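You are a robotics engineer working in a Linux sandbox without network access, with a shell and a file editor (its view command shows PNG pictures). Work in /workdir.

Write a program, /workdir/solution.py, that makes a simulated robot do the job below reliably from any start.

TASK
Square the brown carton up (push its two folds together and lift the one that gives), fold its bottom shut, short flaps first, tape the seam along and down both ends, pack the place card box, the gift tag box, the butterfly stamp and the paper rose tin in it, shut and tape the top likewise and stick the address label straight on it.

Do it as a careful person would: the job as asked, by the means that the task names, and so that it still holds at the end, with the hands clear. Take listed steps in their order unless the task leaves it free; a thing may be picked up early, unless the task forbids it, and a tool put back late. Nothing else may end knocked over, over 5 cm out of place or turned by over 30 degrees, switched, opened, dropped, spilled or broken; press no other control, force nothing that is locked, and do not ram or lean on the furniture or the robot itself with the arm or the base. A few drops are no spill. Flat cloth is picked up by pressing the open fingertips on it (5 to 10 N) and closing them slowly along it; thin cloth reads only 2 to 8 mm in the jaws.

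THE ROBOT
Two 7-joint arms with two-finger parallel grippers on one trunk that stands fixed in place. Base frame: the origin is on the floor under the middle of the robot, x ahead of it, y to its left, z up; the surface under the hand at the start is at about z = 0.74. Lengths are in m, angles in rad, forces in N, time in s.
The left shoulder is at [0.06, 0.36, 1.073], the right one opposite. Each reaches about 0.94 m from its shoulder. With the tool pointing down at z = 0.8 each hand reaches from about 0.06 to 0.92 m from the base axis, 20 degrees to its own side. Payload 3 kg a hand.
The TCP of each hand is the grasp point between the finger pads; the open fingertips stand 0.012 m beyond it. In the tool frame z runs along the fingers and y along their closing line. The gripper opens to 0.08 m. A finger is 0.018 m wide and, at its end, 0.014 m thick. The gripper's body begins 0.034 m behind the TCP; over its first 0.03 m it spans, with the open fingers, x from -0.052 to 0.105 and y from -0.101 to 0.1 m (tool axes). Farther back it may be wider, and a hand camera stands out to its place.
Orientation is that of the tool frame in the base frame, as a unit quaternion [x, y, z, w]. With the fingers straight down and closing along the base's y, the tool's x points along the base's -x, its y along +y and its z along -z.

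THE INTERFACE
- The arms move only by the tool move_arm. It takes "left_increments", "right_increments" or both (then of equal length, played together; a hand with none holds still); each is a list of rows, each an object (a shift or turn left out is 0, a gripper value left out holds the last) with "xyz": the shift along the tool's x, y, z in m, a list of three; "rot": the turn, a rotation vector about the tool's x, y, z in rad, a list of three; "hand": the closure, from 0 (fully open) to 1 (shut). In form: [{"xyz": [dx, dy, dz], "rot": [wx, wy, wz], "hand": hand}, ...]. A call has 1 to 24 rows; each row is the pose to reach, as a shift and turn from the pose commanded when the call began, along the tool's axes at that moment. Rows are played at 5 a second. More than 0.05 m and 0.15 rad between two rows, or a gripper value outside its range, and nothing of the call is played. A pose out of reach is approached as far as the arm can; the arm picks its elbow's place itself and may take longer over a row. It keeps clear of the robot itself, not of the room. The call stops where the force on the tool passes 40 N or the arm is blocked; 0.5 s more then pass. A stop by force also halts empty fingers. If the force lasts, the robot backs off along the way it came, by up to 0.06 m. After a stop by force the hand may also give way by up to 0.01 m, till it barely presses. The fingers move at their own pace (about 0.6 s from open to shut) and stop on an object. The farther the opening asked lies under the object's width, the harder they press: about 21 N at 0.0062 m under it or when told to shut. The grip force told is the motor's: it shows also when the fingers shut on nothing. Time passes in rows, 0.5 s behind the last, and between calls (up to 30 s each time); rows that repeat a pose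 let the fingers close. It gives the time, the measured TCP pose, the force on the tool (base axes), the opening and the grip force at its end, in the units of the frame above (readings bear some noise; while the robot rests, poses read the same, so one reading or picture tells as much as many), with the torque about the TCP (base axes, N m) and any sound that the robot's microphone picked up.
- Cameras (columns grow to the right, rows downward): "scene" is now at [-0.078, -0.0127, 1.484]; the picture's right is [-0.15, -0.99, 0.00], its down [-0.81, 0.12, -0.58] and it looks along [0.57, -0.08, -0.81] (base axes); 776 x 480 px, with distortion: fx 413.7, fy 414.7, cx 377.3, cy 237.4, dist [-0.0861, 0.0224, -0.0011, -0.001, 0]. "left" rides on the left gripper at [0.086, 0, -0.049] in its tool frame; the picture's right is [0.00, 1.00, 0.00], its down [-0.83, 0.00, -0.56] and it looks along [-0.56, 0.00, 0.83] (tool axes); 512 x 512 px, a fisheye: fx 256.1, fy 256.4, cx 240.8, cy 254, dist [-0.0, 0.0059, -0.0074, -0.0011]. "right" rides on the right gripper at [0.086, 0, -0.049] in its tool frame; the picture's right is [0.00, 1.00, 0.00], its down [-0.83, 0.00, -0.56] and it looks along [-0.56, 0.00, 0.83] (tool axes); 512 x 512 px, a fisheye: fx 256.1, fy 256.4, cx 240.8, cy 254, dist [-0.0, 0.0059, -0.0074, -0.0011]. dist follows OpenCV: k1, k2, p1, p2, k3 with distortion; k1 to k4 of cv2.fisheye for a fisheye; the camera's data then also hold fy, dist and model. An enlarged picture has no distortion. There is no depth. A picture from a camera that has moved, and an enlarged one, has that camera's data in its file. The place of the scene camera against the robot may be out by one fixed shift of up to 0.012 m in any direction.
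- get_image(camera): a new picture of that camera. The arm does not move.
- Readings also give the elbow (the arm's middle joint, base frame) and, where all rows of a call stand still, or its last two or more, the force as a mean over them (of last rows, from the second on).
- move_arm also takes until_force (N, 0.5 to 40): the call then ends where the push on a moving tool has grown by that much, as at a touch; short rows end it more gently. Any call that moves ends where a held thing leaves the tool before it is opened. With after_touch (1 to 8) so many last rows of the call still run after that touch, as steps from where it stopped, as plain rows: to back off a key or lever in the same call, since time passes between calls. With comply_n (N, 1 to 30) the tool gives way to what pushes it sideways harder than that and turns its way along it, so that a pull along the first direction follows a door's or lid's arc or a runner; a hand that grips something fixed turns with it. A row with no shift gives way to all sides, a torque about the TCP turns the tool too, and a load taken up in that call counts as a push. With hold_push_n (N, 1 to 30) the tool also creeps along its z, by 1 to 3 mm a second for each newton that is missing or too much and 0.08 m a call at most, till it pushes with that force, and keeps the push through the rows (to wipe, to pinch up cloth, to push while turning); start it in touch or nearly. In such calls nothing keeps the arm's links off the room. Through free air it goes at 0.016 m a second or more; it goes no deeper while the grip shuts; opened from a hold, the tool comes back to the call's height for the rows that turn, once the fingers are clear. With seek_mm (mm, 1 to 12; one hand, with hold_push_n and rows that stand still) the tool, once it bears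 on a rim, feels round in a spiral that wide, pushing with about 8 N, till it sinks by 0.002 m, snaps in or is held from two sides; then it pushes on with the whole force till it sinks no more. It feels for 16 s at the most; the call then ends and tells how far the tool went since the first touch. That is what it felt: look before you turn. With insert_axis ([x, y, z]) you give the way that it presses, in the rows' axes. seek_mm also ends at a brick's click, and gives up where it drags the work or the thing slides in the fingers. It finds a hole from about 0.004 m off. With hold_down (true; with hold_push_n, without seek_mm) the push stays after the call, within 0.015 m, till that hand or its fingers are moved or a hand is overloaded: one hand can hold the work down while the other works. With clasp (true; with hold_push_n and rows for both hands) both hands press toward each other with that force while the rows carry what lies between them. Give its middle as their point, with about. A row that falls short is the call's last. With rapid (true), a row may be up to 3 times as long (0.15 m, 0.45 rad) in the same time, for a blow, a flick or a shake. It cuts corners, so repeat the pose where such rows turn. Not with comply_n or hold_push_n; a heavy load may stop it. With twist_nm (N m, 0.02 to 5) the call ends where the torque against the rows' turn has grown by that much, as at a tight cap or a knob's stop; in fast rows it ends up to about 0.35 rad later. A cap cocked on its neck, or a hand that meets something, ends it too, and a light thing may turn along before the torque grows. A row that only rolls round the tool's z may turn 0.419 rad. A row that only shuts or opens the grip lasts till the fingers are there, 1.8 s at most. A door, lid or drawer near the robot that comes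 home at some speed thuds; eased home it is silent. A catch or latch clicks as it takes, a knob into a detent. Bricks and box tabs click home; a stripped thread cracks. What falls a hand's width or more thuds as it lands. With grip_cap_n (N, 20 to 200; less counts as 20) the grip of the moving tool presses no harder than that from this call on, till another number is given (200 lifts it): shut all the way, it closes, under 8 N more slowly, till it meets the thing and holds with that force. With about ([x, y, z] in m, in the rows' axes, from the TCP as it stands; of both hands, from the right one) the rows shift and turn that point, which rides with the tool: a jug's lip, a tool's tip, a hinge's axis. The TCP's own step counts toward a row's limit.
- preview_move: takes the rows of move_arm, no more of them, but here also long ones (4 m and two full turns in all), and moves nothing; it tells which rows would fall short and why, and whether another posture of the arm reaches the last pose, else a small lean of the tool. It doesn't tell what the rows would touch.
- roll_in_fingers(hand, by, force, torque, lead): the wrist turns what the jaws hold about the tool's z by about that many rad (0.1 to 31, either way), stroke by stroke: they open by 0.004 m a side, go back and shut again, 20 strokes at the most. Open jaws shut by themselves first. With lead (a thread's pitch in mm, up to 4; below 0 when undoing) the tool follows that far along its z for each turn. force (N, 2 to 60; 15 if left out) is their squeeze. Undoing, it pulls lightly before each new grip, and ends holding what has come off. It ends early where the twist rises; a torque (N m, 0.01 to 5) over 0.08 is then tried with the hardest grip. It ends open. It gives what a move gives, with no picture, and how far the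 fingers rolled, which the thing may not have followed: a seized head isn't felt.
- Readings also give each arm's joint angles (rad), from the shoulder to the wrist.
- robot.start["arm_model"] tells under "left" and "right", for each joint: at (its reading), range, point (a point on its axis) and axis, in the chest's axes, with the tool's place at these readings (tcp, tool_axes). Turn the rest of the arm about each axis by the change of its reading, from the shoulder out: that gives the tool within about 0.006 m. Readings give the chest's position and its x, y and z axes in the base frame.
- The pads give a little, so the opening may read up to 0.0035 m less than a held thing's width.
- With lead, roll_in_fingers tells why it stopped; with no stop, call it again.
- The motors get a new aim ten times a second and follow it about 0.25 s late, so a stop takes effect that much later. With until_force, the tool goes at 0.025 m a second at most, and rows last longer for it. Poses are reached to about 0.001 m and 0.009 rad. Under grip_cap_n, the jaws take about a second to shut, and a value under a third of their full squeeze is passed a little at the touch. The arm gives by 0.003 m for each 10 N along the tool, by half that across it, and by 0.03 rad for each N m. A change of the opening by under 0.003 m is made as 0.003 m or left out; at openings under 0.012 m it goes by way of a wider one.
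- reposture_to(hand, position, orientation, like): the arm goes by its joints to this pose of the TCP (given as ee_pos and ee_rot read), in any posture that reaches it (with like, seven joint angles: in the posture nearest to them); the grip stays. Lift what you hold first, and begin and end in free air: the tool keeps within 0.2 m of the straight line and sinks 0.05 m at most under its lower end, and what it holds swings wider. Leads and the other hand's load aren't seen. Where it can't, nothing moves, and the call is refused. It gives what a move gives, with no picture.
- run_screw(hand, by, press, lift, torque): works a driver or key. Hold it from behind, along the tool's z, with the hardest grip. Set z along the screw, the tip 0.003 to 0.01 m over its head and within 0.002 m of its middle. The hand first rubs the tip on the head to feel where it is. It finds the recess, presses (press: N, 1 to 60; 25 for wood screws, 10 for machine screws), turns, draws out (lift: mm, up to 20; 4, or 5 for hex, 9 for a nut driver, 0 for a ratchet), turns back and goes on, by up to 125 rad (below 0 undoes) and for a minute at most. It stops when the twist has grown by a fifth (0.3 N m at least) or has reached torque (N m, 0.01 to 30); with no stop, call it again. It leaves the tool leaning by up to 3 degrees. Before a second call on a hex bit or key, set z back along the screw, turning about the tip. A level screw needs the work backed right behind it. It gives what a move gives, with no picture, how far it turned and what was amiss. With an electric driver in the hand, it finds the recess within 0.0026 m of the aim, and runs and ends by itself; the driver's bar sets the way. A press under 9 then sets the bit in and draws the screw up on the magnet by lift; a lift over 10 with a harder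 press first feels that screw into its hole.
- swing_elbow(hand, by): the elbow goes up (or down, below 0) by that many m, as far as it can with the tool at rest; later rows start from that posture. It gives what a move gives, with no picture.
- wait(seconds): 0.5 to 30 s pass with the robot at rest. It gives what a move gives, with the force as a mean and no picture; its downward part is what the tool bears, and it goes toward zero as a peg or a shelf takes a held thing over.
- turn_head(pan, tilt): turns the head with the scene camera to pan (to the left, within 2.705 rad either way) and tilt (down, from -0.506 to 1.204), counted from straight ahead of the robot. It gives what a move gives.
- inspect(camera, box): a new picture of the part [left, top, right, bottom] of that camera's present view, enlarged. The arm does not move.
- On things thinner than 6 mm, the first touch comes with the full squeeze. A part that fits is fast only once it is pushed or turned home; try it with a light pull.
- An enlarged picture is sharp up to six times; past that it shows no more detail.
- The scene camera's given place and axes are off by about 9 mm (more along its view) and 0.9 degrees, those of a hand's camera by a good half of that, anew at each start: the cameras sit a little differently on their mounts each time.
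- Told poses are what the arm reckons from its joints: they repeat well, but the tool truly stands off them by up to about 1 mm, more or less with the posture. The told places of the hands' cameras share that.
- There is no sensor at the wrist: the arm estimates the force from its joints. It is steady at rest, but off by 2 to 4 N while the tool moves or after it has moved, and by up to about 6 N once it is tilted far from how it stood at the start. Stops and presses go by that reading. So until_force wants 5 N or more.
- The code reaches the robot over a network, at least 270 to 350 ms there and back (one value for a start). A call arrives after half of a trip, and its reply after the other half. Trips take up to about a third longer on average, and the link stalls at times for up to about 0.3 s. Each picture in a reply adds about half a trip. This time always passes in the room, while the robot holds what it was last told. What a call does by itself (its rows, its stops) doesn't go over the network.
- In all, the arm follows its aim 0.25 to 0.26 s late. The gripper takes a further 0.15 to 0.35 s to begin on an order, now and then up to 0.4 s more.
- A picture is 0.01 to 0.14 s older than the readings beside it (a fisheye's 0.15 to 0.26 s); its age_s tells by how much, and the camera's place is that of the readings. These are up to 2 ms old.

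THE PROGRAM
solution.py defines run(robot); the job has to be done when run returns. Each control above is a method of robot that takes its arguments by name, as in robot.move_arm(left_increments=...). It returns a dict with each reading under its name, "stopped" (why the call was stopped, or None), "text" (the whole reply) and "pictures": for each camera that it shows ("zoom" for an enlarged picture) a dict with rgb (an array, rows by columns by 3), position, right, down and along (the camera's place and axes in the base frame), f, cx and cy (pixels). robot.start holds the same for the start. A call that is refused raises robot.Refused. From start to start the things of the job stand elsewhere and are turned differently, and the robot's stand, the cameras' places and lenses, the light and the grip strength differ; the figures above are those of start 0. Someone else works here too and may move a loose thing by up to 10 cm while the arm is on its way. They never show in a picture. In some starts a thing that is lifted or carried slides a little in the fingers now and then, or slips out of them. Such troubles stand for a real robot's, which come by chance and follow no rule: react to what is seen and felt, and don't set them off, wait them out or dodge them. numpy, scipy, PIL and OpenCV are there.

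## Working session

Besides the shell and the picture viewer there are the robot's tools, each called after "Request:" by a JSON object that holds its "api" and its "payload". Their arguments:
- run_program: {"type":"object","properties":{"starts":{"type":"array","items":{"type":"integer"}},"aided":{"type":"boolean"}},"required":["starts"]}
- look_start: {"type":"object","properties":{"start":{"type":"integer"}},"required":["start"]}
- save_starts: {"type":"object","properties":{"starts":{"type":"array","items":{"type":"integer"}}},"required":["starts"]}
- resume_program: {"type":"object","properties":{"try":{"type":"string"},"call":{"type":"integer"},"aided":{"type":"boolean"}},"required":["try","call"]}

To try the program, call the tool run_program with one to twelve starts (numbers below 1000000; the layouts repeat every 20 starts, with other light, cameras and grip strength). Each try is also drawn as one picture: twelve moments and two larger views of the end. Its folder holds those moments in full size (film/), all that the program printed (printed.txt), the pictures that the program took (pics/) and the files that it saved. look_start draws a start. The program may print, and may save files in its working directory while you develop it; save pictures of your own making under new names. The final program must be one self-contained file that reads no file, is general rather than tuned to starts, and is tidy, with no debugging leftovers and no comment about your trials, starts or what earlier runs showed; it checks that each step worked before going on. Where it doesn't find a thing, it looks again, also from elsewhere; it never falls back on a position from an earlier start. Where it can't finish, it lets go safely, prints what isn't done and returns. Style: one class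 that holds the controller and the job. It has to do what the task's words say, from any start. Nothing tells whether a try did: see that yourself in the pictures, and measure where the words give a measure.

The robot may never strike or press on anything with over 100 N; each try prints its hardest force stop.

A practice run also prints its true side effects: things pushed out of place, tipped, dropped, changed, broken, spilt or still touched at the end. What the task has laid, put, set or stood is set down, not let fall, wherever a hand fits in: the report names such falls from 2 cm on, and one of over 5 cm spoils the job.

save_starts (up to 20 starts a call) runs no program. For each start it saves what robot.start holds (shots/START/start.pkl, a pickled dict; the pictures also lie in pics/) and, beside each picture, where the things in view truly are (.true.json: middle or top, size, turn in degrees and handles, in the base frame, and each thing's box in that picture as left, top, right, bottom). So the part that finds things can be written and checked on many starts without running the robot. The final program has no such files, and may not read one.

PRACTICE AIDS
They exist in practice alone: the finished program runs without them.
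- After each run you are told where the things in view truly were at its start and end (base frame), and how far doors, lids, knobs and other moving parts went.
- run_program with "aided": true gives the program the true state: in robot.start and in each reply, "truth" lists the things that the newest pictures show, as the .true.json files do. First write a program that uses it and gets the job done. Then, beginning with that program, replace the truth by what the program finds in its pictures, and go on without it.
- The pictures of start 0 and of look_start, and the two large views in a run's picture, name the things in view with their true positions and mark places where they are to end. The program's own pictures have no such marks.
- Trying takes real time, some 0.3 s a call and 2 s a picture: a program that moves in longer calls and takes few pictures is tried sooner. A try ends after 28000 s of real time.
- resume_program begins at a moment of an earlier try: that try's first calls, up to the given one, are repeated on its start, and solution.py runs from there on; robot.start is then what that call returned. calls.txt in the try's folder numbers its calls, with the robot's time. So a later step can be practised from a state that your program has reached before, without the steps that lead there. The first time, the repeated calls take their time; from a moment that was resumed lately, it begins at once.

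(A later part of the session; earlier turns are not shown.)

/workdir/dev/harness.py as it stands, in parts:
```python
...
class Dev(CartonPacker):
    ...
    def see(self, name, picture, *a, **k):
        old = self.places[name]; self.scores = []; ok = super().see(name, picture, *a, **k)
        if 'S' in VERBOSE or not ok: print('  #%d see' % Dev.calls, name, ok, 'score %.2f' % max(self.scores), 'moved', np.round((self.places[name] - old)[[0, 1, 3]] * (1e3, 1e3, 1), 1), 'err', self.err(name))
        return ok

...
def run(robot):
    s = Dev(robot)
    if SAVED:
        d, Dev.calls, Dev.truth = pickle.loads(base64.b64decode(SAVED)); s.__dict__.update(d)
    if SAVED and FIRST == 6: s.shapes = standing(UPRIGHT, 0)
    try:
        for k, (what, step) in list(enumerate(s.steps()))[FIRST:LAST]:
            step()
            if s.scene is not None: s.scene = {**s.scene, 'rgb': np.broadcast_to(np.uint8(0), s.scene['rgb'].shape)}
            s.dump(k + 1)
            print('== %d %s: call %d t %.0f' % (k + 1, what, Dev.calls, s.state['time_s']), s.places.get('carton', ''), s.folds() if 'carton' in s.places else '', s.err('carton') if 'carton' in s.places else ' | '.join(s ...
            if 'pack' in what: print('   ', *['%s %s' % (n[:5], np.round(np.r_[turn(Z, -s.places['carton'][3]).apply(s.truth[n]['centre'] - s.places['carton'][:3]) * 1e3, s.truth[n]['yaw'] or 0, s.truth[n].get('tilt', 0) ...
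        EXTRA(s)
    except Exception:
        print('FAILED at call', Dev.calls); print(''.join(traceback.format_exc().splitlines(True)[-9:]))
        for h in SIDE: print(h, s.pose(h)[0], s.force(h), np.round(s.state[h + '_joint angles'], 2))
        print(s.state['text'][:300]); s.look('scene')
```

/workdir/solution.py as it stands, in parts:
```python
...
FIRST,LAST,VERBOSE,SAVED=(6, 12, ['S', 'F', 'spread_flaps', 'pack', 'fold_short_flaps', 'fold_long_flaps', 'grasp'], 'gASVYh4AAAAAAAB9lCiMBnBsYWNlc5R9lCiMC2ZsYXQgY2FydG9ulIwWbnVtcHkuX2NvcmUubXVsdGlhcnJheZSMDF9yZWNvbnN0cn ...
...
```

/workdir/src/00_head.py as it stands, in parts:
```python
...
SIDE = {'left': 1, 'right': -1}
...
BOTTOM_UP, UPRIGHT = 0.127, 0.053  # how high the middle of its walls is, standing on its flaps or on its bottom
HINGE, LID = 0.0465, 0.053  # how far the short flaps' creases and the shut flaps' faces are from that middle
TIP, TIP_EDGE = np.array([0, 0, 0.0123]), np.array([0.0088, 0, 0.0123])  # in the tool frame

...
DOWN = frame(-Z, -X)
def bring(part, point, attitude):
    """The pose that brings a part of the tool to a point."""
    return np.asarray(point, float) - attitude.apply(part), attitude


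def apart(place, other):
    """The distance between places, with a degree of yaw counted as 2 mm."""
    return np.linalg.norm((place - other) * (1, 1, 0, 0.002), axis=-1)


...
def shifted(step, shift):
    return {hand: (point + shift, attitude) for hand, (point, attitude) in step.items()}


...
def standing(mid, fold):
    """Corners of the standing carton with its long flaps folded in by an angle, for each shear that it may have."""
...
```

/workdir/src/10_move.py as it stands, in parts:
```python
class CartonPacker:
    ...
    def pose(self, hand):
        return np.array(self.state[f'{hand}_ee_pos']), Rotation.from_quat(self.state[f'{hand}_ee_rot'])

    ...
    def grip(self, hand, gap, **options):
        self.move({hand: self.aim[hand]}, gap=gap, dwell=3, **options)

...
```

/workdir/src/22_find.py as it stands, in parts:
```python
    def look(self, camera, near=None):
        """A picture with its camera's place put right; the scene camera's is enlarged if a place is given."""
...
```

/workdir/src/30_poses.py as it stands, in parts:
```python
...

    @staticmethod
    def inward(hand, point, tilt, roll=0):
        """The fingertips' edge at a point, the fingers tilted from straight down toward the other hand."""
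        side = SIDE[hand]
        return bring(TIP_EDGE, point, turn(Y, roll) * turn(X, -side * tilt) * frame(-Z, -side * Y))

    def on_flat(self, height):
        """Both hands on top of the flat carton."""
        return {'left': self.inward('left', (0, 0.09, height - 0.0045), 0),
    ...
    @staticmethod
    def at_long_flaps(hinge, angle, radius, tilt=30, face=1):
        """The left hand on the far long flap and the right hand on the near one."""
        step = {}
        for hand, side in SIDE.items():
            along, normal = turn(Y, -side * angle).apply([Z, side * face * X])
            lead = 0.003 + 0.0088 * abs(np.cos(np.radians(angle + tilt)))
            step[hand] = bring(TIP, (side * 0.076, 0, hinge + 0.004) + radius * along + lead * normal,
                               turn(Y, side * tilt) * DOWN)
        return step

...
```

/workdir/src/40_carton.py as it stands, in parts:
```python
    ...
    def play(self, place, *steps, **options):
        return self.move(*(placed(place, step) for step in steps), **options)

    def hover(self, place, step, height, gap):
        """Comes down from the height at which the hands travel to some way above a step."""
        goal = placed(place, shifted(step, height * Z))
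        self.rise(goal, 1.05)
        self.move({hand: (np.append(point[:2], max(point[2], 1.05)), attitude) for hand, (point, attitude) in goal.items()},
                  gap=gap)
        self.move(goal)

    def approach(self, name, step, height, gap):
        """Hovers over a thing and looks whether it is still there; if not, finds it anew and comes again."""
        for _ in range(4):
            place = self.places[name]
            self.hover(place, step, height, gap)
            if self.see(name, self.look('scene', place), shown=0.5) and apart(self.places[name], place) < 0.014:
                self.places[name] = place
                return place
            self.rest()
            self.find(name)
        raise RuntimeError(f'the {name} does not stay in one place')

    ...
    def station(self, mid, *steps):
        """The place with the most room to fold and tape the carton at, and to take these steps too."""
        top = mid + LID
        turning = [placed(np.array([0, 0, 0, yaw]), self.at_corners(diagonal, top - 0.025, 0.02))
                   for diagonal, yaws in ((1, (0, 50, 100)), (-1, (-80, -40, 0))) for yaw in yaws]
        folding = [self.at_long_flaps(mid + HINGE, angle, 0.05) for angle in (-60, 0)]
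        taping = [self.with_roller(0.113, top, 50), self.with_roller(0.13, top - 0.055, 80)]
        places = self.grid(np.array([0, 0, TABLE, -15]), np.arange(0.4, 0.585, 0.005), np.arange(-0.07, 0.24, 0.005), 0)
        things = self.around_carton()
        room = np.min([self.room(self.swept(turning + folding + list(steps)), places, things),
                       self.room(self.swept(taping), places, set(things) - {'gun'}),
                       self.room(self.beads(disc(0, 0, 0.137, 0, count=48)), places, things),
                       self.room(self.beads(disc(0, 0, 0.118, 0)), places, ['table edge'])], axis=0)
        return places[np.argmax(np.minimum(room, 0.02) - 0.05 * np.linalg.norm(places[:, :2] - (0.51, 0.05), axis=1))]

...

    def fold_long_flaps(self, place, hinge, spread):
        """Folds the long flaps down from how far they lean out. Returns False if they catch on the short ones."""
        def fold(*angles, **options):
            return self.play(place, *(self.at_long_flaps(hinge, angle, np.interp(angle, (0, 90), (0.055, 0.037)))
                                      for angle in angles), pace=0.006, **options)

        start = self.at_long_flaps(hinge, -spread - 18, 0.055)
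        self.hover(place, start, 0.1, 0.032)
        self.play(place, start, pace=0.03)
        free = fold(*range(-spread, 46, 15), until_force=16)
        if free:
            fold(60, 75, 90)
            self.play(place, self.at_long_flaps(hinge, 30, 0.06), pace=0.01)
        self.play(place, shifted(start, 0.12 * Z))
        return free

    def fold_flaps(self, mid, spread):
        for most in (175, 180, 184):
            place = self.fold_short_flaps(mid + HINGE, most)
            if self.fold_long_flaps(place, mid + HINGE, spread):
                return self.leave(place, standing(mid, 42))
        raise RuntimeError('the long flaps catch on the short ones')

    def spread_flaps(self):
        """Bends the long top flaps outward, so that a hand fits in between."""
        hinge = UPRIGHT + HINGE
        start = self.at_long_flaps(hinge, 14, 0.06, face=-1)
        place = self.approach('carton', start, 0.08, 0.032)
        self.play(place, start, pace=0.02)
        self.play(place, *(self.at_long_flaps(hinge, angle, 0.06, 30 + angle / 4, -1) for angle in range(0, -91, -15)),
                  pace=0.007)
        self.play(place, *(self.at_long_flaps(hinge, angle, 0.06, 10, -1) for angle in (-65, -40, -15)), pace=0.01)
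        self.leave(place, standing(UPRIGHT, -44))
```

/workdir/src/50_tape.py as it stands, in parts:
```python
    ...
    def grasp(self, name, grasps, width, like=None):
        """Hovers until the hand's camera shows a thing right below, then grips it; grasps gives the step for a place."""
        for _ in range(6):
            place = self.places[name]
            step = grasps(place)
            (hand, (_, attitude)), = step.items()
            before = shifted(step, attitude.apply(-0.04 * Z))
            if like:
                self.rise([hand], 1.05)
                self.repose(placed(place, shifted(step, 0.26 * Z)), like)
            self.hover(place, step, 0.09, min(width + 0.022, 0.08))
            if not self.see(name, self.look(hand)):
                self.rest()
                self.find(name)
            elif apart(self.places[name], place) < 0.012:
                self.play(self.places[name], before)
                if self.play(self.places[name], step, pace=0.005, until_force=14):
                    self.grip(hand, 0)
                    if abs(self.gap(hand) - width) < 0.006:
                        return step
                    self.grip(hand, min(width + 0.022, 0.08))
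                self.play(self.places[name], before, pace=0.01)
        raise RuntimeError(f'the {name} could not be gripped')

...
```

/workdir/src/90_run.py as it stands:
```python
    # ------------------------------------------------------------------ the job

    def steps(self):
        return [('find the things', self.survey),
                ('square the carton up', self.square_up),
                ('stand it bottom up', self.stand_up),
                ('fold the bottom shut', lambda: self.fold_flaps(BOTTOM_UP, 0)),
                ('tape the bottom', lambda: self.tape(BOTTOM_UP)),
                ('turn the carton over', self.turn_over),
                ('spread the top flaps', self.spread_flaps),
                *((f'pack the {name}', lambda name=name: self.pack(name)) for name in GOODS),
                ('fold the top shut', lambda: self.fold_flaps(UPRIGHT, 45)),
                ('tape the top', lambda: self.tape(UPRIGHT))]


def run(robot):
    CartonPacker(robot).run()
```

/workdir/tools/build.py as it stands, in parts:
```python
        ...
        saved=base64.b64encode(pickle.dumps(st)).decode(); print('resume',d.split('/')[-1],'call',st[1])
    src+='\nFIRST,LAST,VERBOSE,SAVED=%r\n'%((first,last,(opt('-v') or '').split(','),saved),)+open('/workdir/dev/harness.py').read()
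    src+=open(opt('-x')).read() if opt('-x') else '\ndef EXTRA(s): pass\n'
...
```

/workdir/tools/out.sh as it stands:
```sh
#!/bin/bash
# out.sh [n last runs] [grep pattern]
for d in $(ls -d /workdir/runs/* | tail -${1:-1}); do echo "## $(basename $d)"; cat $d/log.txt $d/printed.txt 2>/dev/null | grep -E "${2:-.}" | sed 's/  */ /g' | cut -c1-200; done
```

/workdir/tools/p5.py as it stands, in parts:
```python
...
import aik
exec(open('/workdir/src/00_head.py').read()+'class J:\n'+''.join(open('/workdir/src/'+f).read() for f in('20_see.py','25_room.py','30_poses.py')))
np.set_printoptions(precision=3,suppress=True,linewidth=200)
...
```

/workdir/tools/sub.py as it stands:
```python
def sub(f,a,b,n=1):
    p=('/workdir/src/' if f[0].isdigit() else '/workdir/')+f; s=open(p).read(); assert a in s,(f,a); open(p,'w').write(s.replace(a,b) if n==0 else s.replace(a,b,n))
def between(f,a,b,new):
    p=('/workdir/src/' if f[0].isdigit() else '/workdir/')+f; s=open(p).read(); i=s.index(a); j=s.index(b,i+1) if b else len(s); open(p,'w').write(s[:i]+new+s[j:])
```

```bash
cd /workdir; tools/out.sh | sed -E 's/[bflr]bf(89|90) //g; s/rw87//'
```

```text
## 066_start7
 #282 see carton True score 0.32 moved [-2.2 -3.1 -0.1] err carton -2.2 -2.1 -0.1
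 #283 spread_flaps:849 l[ 1.2 -1.1 -0.9] 0.032 r[1.4 1.5 1. ] 0.032 ltf1 rtf1  
 #284 spread_flaps:850 l[-0.9 0. 3.3] 0.032 r[1.3 0.3 4.9] 0.032 btf-88 ftf-84 ltf1 rtf1  
 #285 spread_flaps:852 l[ 3. -1.6 -0.9] 0.032 r[0.8 0.9 0.4] 0.032 btf-44 ftf-42 ltf1 rtf1  
 #290 see carton True score 0.51 moved [-6.9 -2.8 0.5] err carton -2.4 -1.8 0.5
== 7 spread the top flaps: call 290 t 574 [ 0.555 0.11 0.74 -15. ] btf-44 ftf-42 ltf1 rtf1  carton 4.5 1.0 0.0
 #294 see place card box True score 0.77 moved [-0.3 0. -0.3] err place -0.7 -0.9 0.2
 #295 grasp:879 l[ 3.3 -2.6 0. ] 0.077 btf-44 ftf-42 ltf1 rtf1  
 #296 grasp:880 l[ 2.8 -0.8 -0.2] 0.077 btf-44 ftf-42 ltf1 rtf1  
 #297 grasp:881 l[ 2.7 -1. 0. ] 0.000 btf-44 ftf-42 ltf1 rtf1  
 #298 grasp:884 l[ 2.7 -1. 0.1] 0.077 btf-44 ftf-42 ltf1 rtf1  
 #299 grasp:885 l[ 0.6 -2.2 -2.8] 0.077 btf-44 ftf-42 ltf1 rtf1  
 #303 see place card box True score 0.70 moved [54.2 1.9 19.2] err place -0.5 -0.0 0.4
 #307 see place card box True score 0.87 moved [ 0.6 -0.3 -0.3] err place 0.2 -0.3 0.1
 #308 grasp:879 l[ 2.7 -0.5 1.2] 0.077 btf-44 ftf-42 ltf1 rtf1  
 #309 grasp:880 l[ 5.1 -0.1 1.2] 0.077 btf-44 ftf-42 ltf1 rtf1  
 #310 grasp:881 l[ 4.9 -0.8 1.3] 0.054 btf-44 ftf-42 ltf1 rtf1  
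 #311 pack:965 l[ 2.7 0.6 -1.9] 0.054 btf-44 ftf-42 ltf1 rtf1  
 #315 see carton True score 0.40 moved [-6.9 -3.1 0.5] err carton -2.4 -2.1 0.5
 #316 pack:968 l[ 1.4 -2.7 -1.5] 0.054 btf-44 ftf-42 ltf1 rtf1  
 #317 pack:969 l[ 3.1 -1.9 -0.1] 0.054 btf-44 ftf-42 ltf1 rtf1  
 #318 pack:970 l[ 2.8 -1.9 -0.1] 0.067 btf-44 ftf-42 ltf1 rtf1  
 #319 pack:972 l[ 3.7 -2.1 0. ] 0.067 btf-44 ftf-42 ltf1 rtf1  
 #320 pack:973 l[ 3. -2. -2.9] 0.067 btf-44 ftf-42 ltf1 rtf1  
== 8 pack the place card box: call 320 t 627 [ 0.555 0.11 0.74 -15. ] btf-44 ftf-42 ltf1 rtf1  carton 4.0 1.0 0.0
 place [-12. 2. 20. 75. 0.]
 #324 see gift tag box True score 0.43 moved [-2.8 0. 0. ] err gift t -3.2 -1.9 0.1
 #325 grasp:879 l[ 1.7 -1.6 1.5] 0.072 btf-44 ftf-42 ltf1 rtf1  
 #326 grasp:880 l[ 2.8 -1.1 0.7] 0.072 btf-44 ftf-42 ltf1 rtf1  
 #327 grasp:881 l[ 2.6 -1.1 0.7] 0.049 btf-44 ftf-42 ltf1 rtf1  
 #328 pack:965 l[ 1.5 -0.9 -2.7] 0.049 btf-44 ftf-42 ltf1 rtf1  
 #332 see carton True score 0.40 moved [-6.9 -3.1 0.5] err carton -2.9 -2.1 0.5
 #333 pack:968 l[ 1.4 -1.3 0.8] 0.049 btf-44 ftf-42 ltf1 rtf1  
 #334 pack:969 l[ 1.5 -0.3 1. ] 0.049 btf-44 ftf-42 ltf1 rtf1  
 #335 pack:970 l[ 1.5 -0.4 -0.4] 0.062 btf-44 ftf-42 ltf1 rtf1  
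 #336 pack:972 l[ 1.1 -1.1 -2.4] 0.062 btf-44 ftf-42 ltf1 rtf1  
 #337 pack:973 l[ 3.4 -4. -0.9] 0.062 btf-44 ftf-42 ltf1 rtf1  
== 9 pack the gift tag box: call 337 t 658 [ 0.555 0.11 0.74 -15. ] btf-44 ftf-42 ltf1 rtf1  carton 4.0 1.0 0.0
 place [-12. 1. 20. 75. 0.] gift [-9. -0. 50. 75. 0.]
 #341 see butterfly stamp True score 0.78 moved [1.6 0.3 0.6] err butter -1.3 -1.0 0.2
 #342 grasp:879 l[ 1.7 -2. -0.7] 0.072 btf-44 ftf-42 ltf1 rtf1  
 #343 grasp:880 l[ 3.2 -0.9 2.4] 0.072 btf-44 ftf-42 ltf1 rtf1  
 #344 grasp:881 l[ 3.2 -0.8 2.4] 0.050 btf-44 ftf-42 ltf1 rtf1  
 #345 pack:965 l[ 2.2 -1.3 -1.7] 0.050 btf-44 ftf-42 ltf1 rtf1  
 #349 see carton True score 0.41 moved [-6.6 -3.1 0.8] err carton -2.6 -2.1 0.8
 #350 pack:968 l[ 0.5 -0.8 0.8] 0.050 btf-44 ftf-42 ltf1 rtf1  
 #351 pack:969 l[0.2 0.5 4.1] 0.050 btf-44 ftf-42 ltf1 rtf1  
 #352 pack:970 l[ 1.1 -0.7 -1.2] 0.062 btf-44 ftf-42 ltf1 rtf1  
 #353 pack:972 l[ 1.1 -2. -1.2] 0.062 btf-44 ftf-42 ltf1 rtf1  
 #354 pack:973 l[ 1.1 -2.2 -1.1] 0.062 btf-44 ftf-42 ltf1 rtf1  
== 10 pack the butterfly stamp: call 354 t 689 [ 0.555 0.11 0.74 -15. ] btf-44 ftf-42 ltf1 rtf1  carton 4.0 1.0 0.0
 place [-12. 1. 20. 75. 0.] gift [-9. -0. 50. 75. 0.] butte [-38. 0. 77. 75. 0.]
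 #358 see paper rose tin True score 0.87 moved [0.6 0.9 0. ] err paper -0.8 -0.7 0.0
 #359 grasp:879 l[ 0.9 1. -0.6] 0.073 btf-44 ftf-42 ltf1 rtf1  
 #360 grasp:880 l[ 1.1 -1.2 1.5] 0.073 btf-44 ftf-42 ltf1 rtf1  
 #361 grasp:881 l[ 1.1 -1.2 1.6] 0.050 btf-44 ftf-42 ltf1 rtf1  
 #362 pack:965 l[ 2.2 -2.2 -3.2] 0.050 btf-44 ftf-42 ltf1 rtf1  
 #366 see carton True score 0.45 moved [-6.9 -3.1 0.5] err carton -2.9 -2.1 0.5
 #367 pack:968 l[ 1.1 -0.4 -0.2] 0.050 btf-44 ftf-42 ltf1 rtf1  
 #368 pack:969 l[1.3 1.1 4. ] 0.050 btf-44 ftf-42 ltf1 rtf1  
 #369 pack:970 l[ 1.8 0.5 -0.4] 0.064 btf-44 ftf-42 ltf1 rtf1  
 #370 pack:972 l[ 0.1 -1.1 -1.2] 0.064 btf-44 ftf-42 ltf1 rtf1  
 #371 pack:973 l[ 0. 1.4 -1.2] 0.064 btf-44 ftf-42 ltf1 rtf1  
== 11 pack the paper rose tin: call 371 t 720 [ 0.555 0.11 0.74 -15. ] btf-44 ftf-42 ltf1 rtf1  carton 4.0 1.0 0.0
 place [-12. 1. 20. 75. 0.] gift [-9. -0. 50. 75. 0.] butte [-38. 0. 77. 75. 0.] paper [ 16. 0. 80. 101. 0.]
 #375 see carton True score 0.51 moved [-6.9 -3.1 0.7] err carton -2.9 -2.1 0.7
 #376 fold_short_flaps:814 l[ 2.6 -1. 0.3] 0.080 r[0.4 0.7 0. ] 0.080 btf-44 ftf-42 ltf1 rtf1  
 #377 fold_short_flaps:816 l[ 2. -1.5 3.9] 0.080 r[1.2 3.7 3.2] 0.080 btf-44 ftf-42 ltf129 rtf132  
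 #378 fold_short_flaps:816 l[ 0.5 -5. -1.3] 0.080 r[0.7 6.2 2.1] 0.080 btf-44 ftf-42 ltf165 rtf169  
 #379 fold_short_flaps:816 l[ 2.8 -0.3 -2.1] 0.080 r[-0.5 2.5 0. ] 0.080 btf-44 ftf-42 ltf88 rtf90  
 #380 fold_short_flaps:818 l[ 2.6 -1. -1.3] 0.080 r[-1.3 3.2 0. ] 0.080 btf-44 ftf-42 ltf88 rtf90  
FAILED at call 382
 ~~~~~~~~~~^^^^^^^^^^^^^^^^^^^^^^^^^^
 File "solution.py", line 654, in hover
 self.move({hand: (np.append(point[:2], max(point[2], 1.05)), attitude) for hand, (point, attitude) in goal.items()},
 ~~~~~~~~~^^^^^^^^^^^^^^^^^^^^^^^^^^^^^^^^^^^^^^^^^^^^^^^^^^^^^^^^^^^^^^^^^^^^^^^^^^^^^^^^^^^^^^^^^^^^^^^^^^^^^^^^^^^
 gap=gap)
 ^^^^^^^^
 File "solution.py", line 254, in move
 raise RuntimeError(stopped or f'the {short[0]} hand fell short of its pose')
RuntimeError: the left hand fell short of its pose
left [0.677 0.097 1.049] [ 0.4 -2.8 -0.6] [-0. 1.04 0.96 0.74 -0.56 2.04 0.37]
right [0.427 0.137 1.052] [0.9 1. 0.5] [-1.27 -0.24 2.26 1.99 -0.37 0.86 1.51]
time_s: 742.8
left_ee_pos: [0.6771, 0.0969, 1.049]
left_ee_rot: [0.126, 0.964, 0.0, -0.235]
left_force: [0.4, -2.8, -0.6]
left_ft_torque: [0.02, -0.03, 0.01]
left_finger_gap: 0.0315
left_gripper_force: 0.0
left_joint angles: [-0.005, 1.038, 0.958, 0.735, -0.56, 2.039, 0.374]
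left_elbow: [0.357, 0.29
```

```bash
cd /workdir
python3 - <<'E'
exec(open('/workdir/tools/sub.py').read())
between('40_carton.py',"    def fold_long_flaps(","    def fold_flaps(",'''    def fold_long_flaps(self, place, hinge, spread):
        """Folds the long flaps down from how far they lean out. Returns False if they catch on the short ones."""
        def fold(*angles, **options):
            return self.play(place, *(self.at_long_flaps(hinge, angle, np.interp(angle, (0, 90), (0.052, 0.037)),
                                                         min(15 + 0.3 * angle, 30)) for angle in angles), pace=0.006, **options)

        start = self.beside_long_flaps(hinge, spread)
        self.hover(place, start, 0.06, 0.032)
        self.play(place, start, pace=0.02)
        free = fold(0, 15, 30, 45, until_force=18)
        if free:
            fold(60, 75, 92)
            self.play(place, self.at_long_flaps(hinge, 30, 0.06, 24), pace=0.01)
        self.play(place, shifted(self.at_long_flaps(hinge, -10, 0.06, 15), 0.05 * Z))
        return free

''')
sub('30_poses.py',"def at_long_flaps(hinge, angle, radius, tilt=30, face=1)","def at_long_flaps(hinge, angle, radius, tilt, face=1)")
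sub('30_poses.py',"    @staticmethod\n    def at_corners(",'''    @staticmethod
    def beside_long_flaps(hinge, spread):
        """The fingers just outside the edges of the long flaps, which lean out by an angle."""
        reach = 0.101 + 0.076 * np.sin(np.radians(spread))
        return {hand: bring(TIP, (side * reach, 0, hinge + 0.043), DOWN) for hand, side in SIDE.items()}

    @staticmethod
    def at_corners(''')
sub('40_carton.py',"folding = [self.at_long_flaps(mid + HINGE, angle, 0.05) for angle in (-60, 0)]","folding = [self.beside_long_flaps(mid + HINGE, SPREAD if mid == UPRIGHT else 0)]")
sub('40_carton.py',"self.at_long_flaps(hinge, 14, 0.06, face=-1)","self.at_long_flaps(hinge, 14, 0.06, 30, -1)")
sub('40_carton.py',"standing(UPRIGHT, -44)","standing(UPRIGHT, -SPREAD)")
sub('90_run.py',"UPRIGHT, 45","UPRIGHT, SPREAD")
sub('00_head.py',"TIP, TIP_EDGE =","SPREAD = 44  # how far long flaps lean out after they have been bent level\nTIP, TIP_EDGE =")
sub('50_tape.py',"""                if self.play(self.places[name], step, pace=0.005, until_force=14):
                    self.grip(hand, 0)""","""                place = self.places[name]
                if (self.play(place, step, pace=0.005, until_force=14)
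                        and self.see(name, self.look(hand), shown=0.7) and apart(self.places[name], place) < 0.008):
                    self.places[name] = place
                    self.grip(hand, 0)""")
sub('50_tape.py',"self.play(self.places[name], before, pace=0.01)","self.play(place, before, pace=0.01)")
sub('dev/harness.py',"    if SAVED and FIRST == 6: s.shapes = standing(UPRIGHT, 0)\n","")
E
python3 tools/build.py 11 13 -r 066 -v S,F,fold_long_flaps,stroke,tape_half,turn_round -x dev/x2.py
```

```text
resume 066_start7 call 371
```

Request:
{"api": "resume_program", "payload": {"try": "066_start7", "call": 371, "aided": true}}

```text
start 7: the program ran to its end; ended at 1040 s after 158 calls; force stops 0; side effects: none; picture: runs/067_start7/film.png
truly, at the start (base frame, m): brown carton middle [0.51, 0.07, 0.742], turned -90.0 degrees; place card box middle [0.523, 0.368, 0.762], turned 101.0 degrees; brown carton inside top [0.465, 0.07, 0.818], turned -90.0 degrees; gift tag box middle [0.502, 0.46, 0.76], turned 101.0 degrees; butterfly stamp middle [0.653, 0.393, 0.759], turned 106.0 degrees; paper rose tin middle [0.635, 0.486, 0.762], turned 101.0 degrees; address label middle [0.544, -0.435, 0.815], turned -90.0 degrees; carton leaflet middle [0.83, -0.02, 0.873], turned -90.0 degrees; brown carton back top flap middle [0.599, -0.08, 0.751], turned to 0.0 degrees (shut 90.0, open 0.0); brown carton back wall middle [0.51, -0.08, 0.751], turned to 178.0 degrees (shut 90.0, open 0.0); red parcel tape gun middle [0.53, -0.29, 0.769], turned 0.0 degrees; order board middle [0.575, 0.426, 0.743], turned 101.0 degrees; brown carton front top flap middle [0.599, 0.07, 0.742], turned to 0.0 degrees (shut 90.0, open 0.0); brown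 carton back bottom flap middle [0.421, -0.08, 0.751], turned to 0.0 degrees (shut 90.0, open 0.0); brown carton left top flap middle [0.595, 0.105, 0.748], turned to 0.0 degrees (shut 90.0, open 0.0); brown carton left bottom flap middle [0.425, 0.105, 0.748], turned to 0.0 degrees (shut 90.0, open 0.0)
truly, at the end (base frame, m): brown carton middle [0.636, 0.073, 0.792], turned -118.0 degrees; place card box middle [0.572, 0.099, 0.759], turned -119.0 degrees; gift tag box middle [0.57, 0.102, 0.789], turned -119.0 degrees; butterfly stamp middle [0.595, 0.087, 0.816], turned -118.0 degrees; paper rose tin middle [0.551, 0.114, 0.819], turned -96.0 degrees; address label middle [0.544, -0.435, 0.815], turned -90.0 degrees; label feeder middle [0.57, -0.435, 0.777], turned -90.0 degrees; brown carton left top flap middle [0.603, 0.17, 0.839], turned to 90.0 degrees (shut 90.0, open 0.0); red parcel tape gun middle [0.514, -0.292, 0.769], turned 1.0 degrees; order board middle [0.575, 0.426, 0.743], turned 101.0 degrees; brown carton left wall middle [0.62, 0.205, 0.792], turned to 87.4 degrees (shut 90.0, open 0.0); brown carton back top flap middle [0.531, 0.122, 0.843], turned to 90.3 degrees (shut 90.0, open 0.0); brown carton front top flap middle [0.602, 0.091, 0.843], turned to 90.2 degrees (shut 90.0, open 0.0); brown carton back wall middle [0.497, 0.14, 0.792], turned to 92.6 degrees (shut 90.0, open 0.0); brown carton left bottom flap middle [0.603, 0.17, 0.745], turned to 89.7 degrees (shut 90.0, open 0.0); brown carton right top flap middle [0.53, 0.042, 0.839], turned to 90.6 degrees (shut 90.0, open 0.0)
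truly, parts that move: brown carton back top flap turns from 90 (shut) to 0 (open) degrees: 0 at the start, -88.5 to 90.3 on the way, 90.3 at the end; brown carton back wall turns from 90 (shut) to 0 (open) degrees: 178 at the start, 92.5 to 178 on the way, 92.6 at the end; brown carton front top flap turns from 90 (shut) to 0 (open) degrees: 0 at the start, -84.1 to 90.3 on the way, 90.2 at the end; brown carton back bottom flap turns from 90 (shut) to 0 (open) degrees: 0 at the start, 0 to 90.2 on the way, 90 at the end; brown carton left top flap turns from 90 (shut) to 0 (open) degrees: 0 at the start, 0 to 166.4 on the way, 90 at the end; brown carton left bottom flap turns from 90 (shut) to 0 (open) degrees: 0 at the start, 0 to 89.9 on the way, 89.7 at the end; brown carton right top flap turns from 90 (shut) to 0 (open) degrees: 1.4 at the start, 1.4 to 170.7 on the way, 90.6 at the end; brown carton right wall turns from 90 (shut) to 0 (open) degrees: 87.5 at the start, 87.4 to 87.5 on the way, 87.4 at the end
```

```bash
cd /workdir; tools/out.sh | sed -E 's/[bflr][bt]f(89|90) //g; s/rw87//'
```

```text
## 067_start7
 #375 see carton True score 0.52 moved [-6.9 -3.1 1.1] err carton -2.9 -2.1 1.1
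 #384 fold_long_flaps:836 l[ 2.4 -0.8 0.9] 0.032 r[-0.4 1.4 1. ] 0.033 btf-44 ftf-42 ltf88 rtf91  
 #385 fold_long_flaps:837 l[ 5.2 -2.1 3.2] 0.032 r[-4. 2.4 2. ] 0.033 btf38 ftf45 ltf88 rtf91  
 #386 fold_long_flaps:839 l[-3.8 -0.9 12.6] 0.032 r[4. 0.8 9.4] 0.033 btf76 ftf82 rtf91  
 #387 fold_long_flaps:840 l[ 1.3 -0.4 -1.6] 0.032 r[0.5 1.8 0.6] 0.033 btf32 ftf39 ltf88  
 #388 fold_long_flaps:841 l[ 2.3 -1.4 -2.5] 0.032 r[0. 1.1 0.3] 0.033 btf32 ftf39 ltf88  
 #393 see carton True score 0.54 moved [-7.2 -3.8 0.3] err carton -2.2 -2.7 0.3
== 12 fold the top shut: call 393 t 767 [ 0.555 0.11 0.74 -15. ] btf32 ftf39 ltf88  carton 5.0 1.0 0.0
 #399 see gun True score 0.90 moved [-0.3 0. -0.1] err gun 0.6 -0.7 0.2
 #402 see gun True score 0.67 moved [ 0.9 -0.6 0.2] err gun 1.6 -1.4 0.4
 #409 see carton True score 0.53 moved [-7.2 -3.8 0.4] err carton -2.2 -2.7 0.4
 #410 tape_half:943 l[-1. 0.9 9. ] 0.063 btf78 ftf50 ltf88  
 #411 tape_half:944 l[ 3.8 -3.9 18.9] 0.062 btf88 ftf81  
 #412 stroke:926 r[-4. 1.2 -1.6] 0.022 btf88 ftf85  
 #413 stroke:927 r[-5.7 -1.6 -0.4] 0.022 ftf86  
 #414 stroke:928 r[-5.7 -2.6 1.2] 0.022 ftf87  
 #415 stroke:928 r[-6.7 -3.3 2.5] 0.022  
 #417 stroke:928 r[-6.9 -3.9 6. ] 0.022  
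 #418 stroke:928 r[-7.4 -5.2 8.5] 0.022  
 #419 stroke:929 r[-5.3 1.9 6. ] 0.022  
 #420 stroke:930 r[-5.1 1.9 7.5] 0.022  
 #421 stroke:931 r[-4.6 2.5 5.2] 0.022  
 #422 stroke:932 r[-6. 2. -1.2] 0.022  
 #424 stroke:933 r[-6.1 1.5 -1.1] 0.022  
 #426 stroke:933 r[-8.3 -4.1 -0.3] 0.022  
 #427 stroke:934 r[-7.4 -4.1 -1.4] 0.022  
 #428 stroke:935 r[-8.8 -4. -1.1] 0.022  
 #429 stroke:936 r[-6.2 1.4 -1.5] 0.022  
 #430 stroke:937 r[-6.4 2.2 -1.1] 0.022  
 #438 tape_half:947 l[ 0.1 0.3 -3.3] 0.063  
 #444 see carton True score 0.78 moved [13.8 -5.9 -8.5] err carton -2.7 -2.4 -0.5
 #448 see carton True score 0.52 moved [-0.3 -1.9 0.4] err carton -3.1 -4.3 -0.1
 #449 turn_round:807 l[3.9 0.5 2. ] 0.049 r[-1.8 2.2 1.6] 0.050  
 #450 turn_round:808 l[11.9 8.1 0.3] 0.050 r[-9. -4.1 3.9] 0.050  
 #451 turn_round:809 l[ 1.4 4.7 -1.3] 0.050 r[ 3. -0.3 2.2] 0.050  
 #452 turn_round:811 l[ 2.6 -0.1 -2.1] 0.049 r[0.5 3. 2.3] 0.050  
 #453 turn_round:812 l[-0.3 -0.4 -3.3] 0.049 r[-0.3 2.8 3.2] 0.050  
 #459 see carton True score 0.72 moved [-4.7 -2.5 0. ] err carton -4.4 -2.9 0.5
 #463 see carton True score 0.49 moved [-5.3 -2.2 -0.4] err carton -5.1 -2.6 0.1
 #464 turn_round:807 l[ 3.4 -0.3 0.4] 0.049 r[-0.6 0.7 2.5] 0.050  
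 #465 turn_round:808 l[ 2.8 1.2 -1. ] 0.049 r[-0.9 0.1 2.1] 0.050  
 #466 turn_round:809 l[1.9 3. 1.3] 0.050 r[-0.9 -1.3 1.1] 0.050  
 #467 turn_round:811 l[ 1.1 -3. -0.5] 0.049 r[-0.7 2.7 1.9] 0.050  
 #468 turn_round:812 l[ 0.4 -1.7 -1. ] 0.049 r[-0.5 1.8 1.9] 0.050  
 #474 see carton True score 0.79 moved [-5.9 -0.9 -5. ] err carton -2.2 -2.4 0.4
 #480 see gun True score 0.91 moved [ 1.9 -0.6 -0.2] err gun 2.5 -1.4 -0.0
 #483 see gun True score 0.67 moved [-1.9 1.6 -0.2] err gun 0.6 0.2 -0.2
 #490 see carton True score 0.79 moved [-6.2 -0.9 -4.9] err carton -2.5 -2.4 0.6
 #491 tape_half:943 l[ 2.6 -0.2 -0.6] 0.063  
 #492 tape_half:944 l[-0.5 -0.5 14. ] 0.064  
 #493 stroke:926 r[-4.6 1.2 0.3] 0.022  
 #494 stroke:927 r[-5.3 1.7 -0.9] 0.022  
 #495 stroke:928 r[-5.2 1.6 -0.5] 0.022  
 #496 stroke:928 r[-5.7 1.4 -0.5] 0.022  
 #497 stroke:928 r[-7.1 0.1 6.3] 0.022  
 #499 stroke:928 r[-6.8 0. 8.1] 0.022  
 #500 stroke:929 r[-4.7 3. 6.8] 0.022  
 #501 stroke:930 r[-4.6 2.8 5.1] 0.022  
 #502 stroke:931 r[-4.2 0.9 4.5] 0.022  
 #503 stroke:932 r[-5.9 1.1 -1.5] 0.022  
 #505 stroke:933 r[-5.5 0.3 -0.9] 0.022  
 #507 stroke:933 r[-7.1 -3.2 -1.1] 0.022  
 #509 stroke:933 r[-8. -4.7 -0.4] 0.022  
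 #511 stroke:934 r[-8.3 -5.3 -2.1] 0.022  
 #512 stroke:935 r[-8.2 -5.1 -0.7] 0.022  
 #513 stroke:936 r[-4.9 1.8 -1.8] 0.022  
 #514 stroke:937 r[-6.1 1.8 -1.3] 0.022  
 #522 tape_half:947 l[ 1.8 0.1 -2.6] 0.063  
 #528 see carton True score 0.80 moved [-4.7 0. -4.9] err carton -2.4 -2.4 -0.4
== 13 tape the top: call 528 t 1039 [ 0.569 0.104 0.74 -23.54 ]  carton 2.3 -2.4 4.5
```

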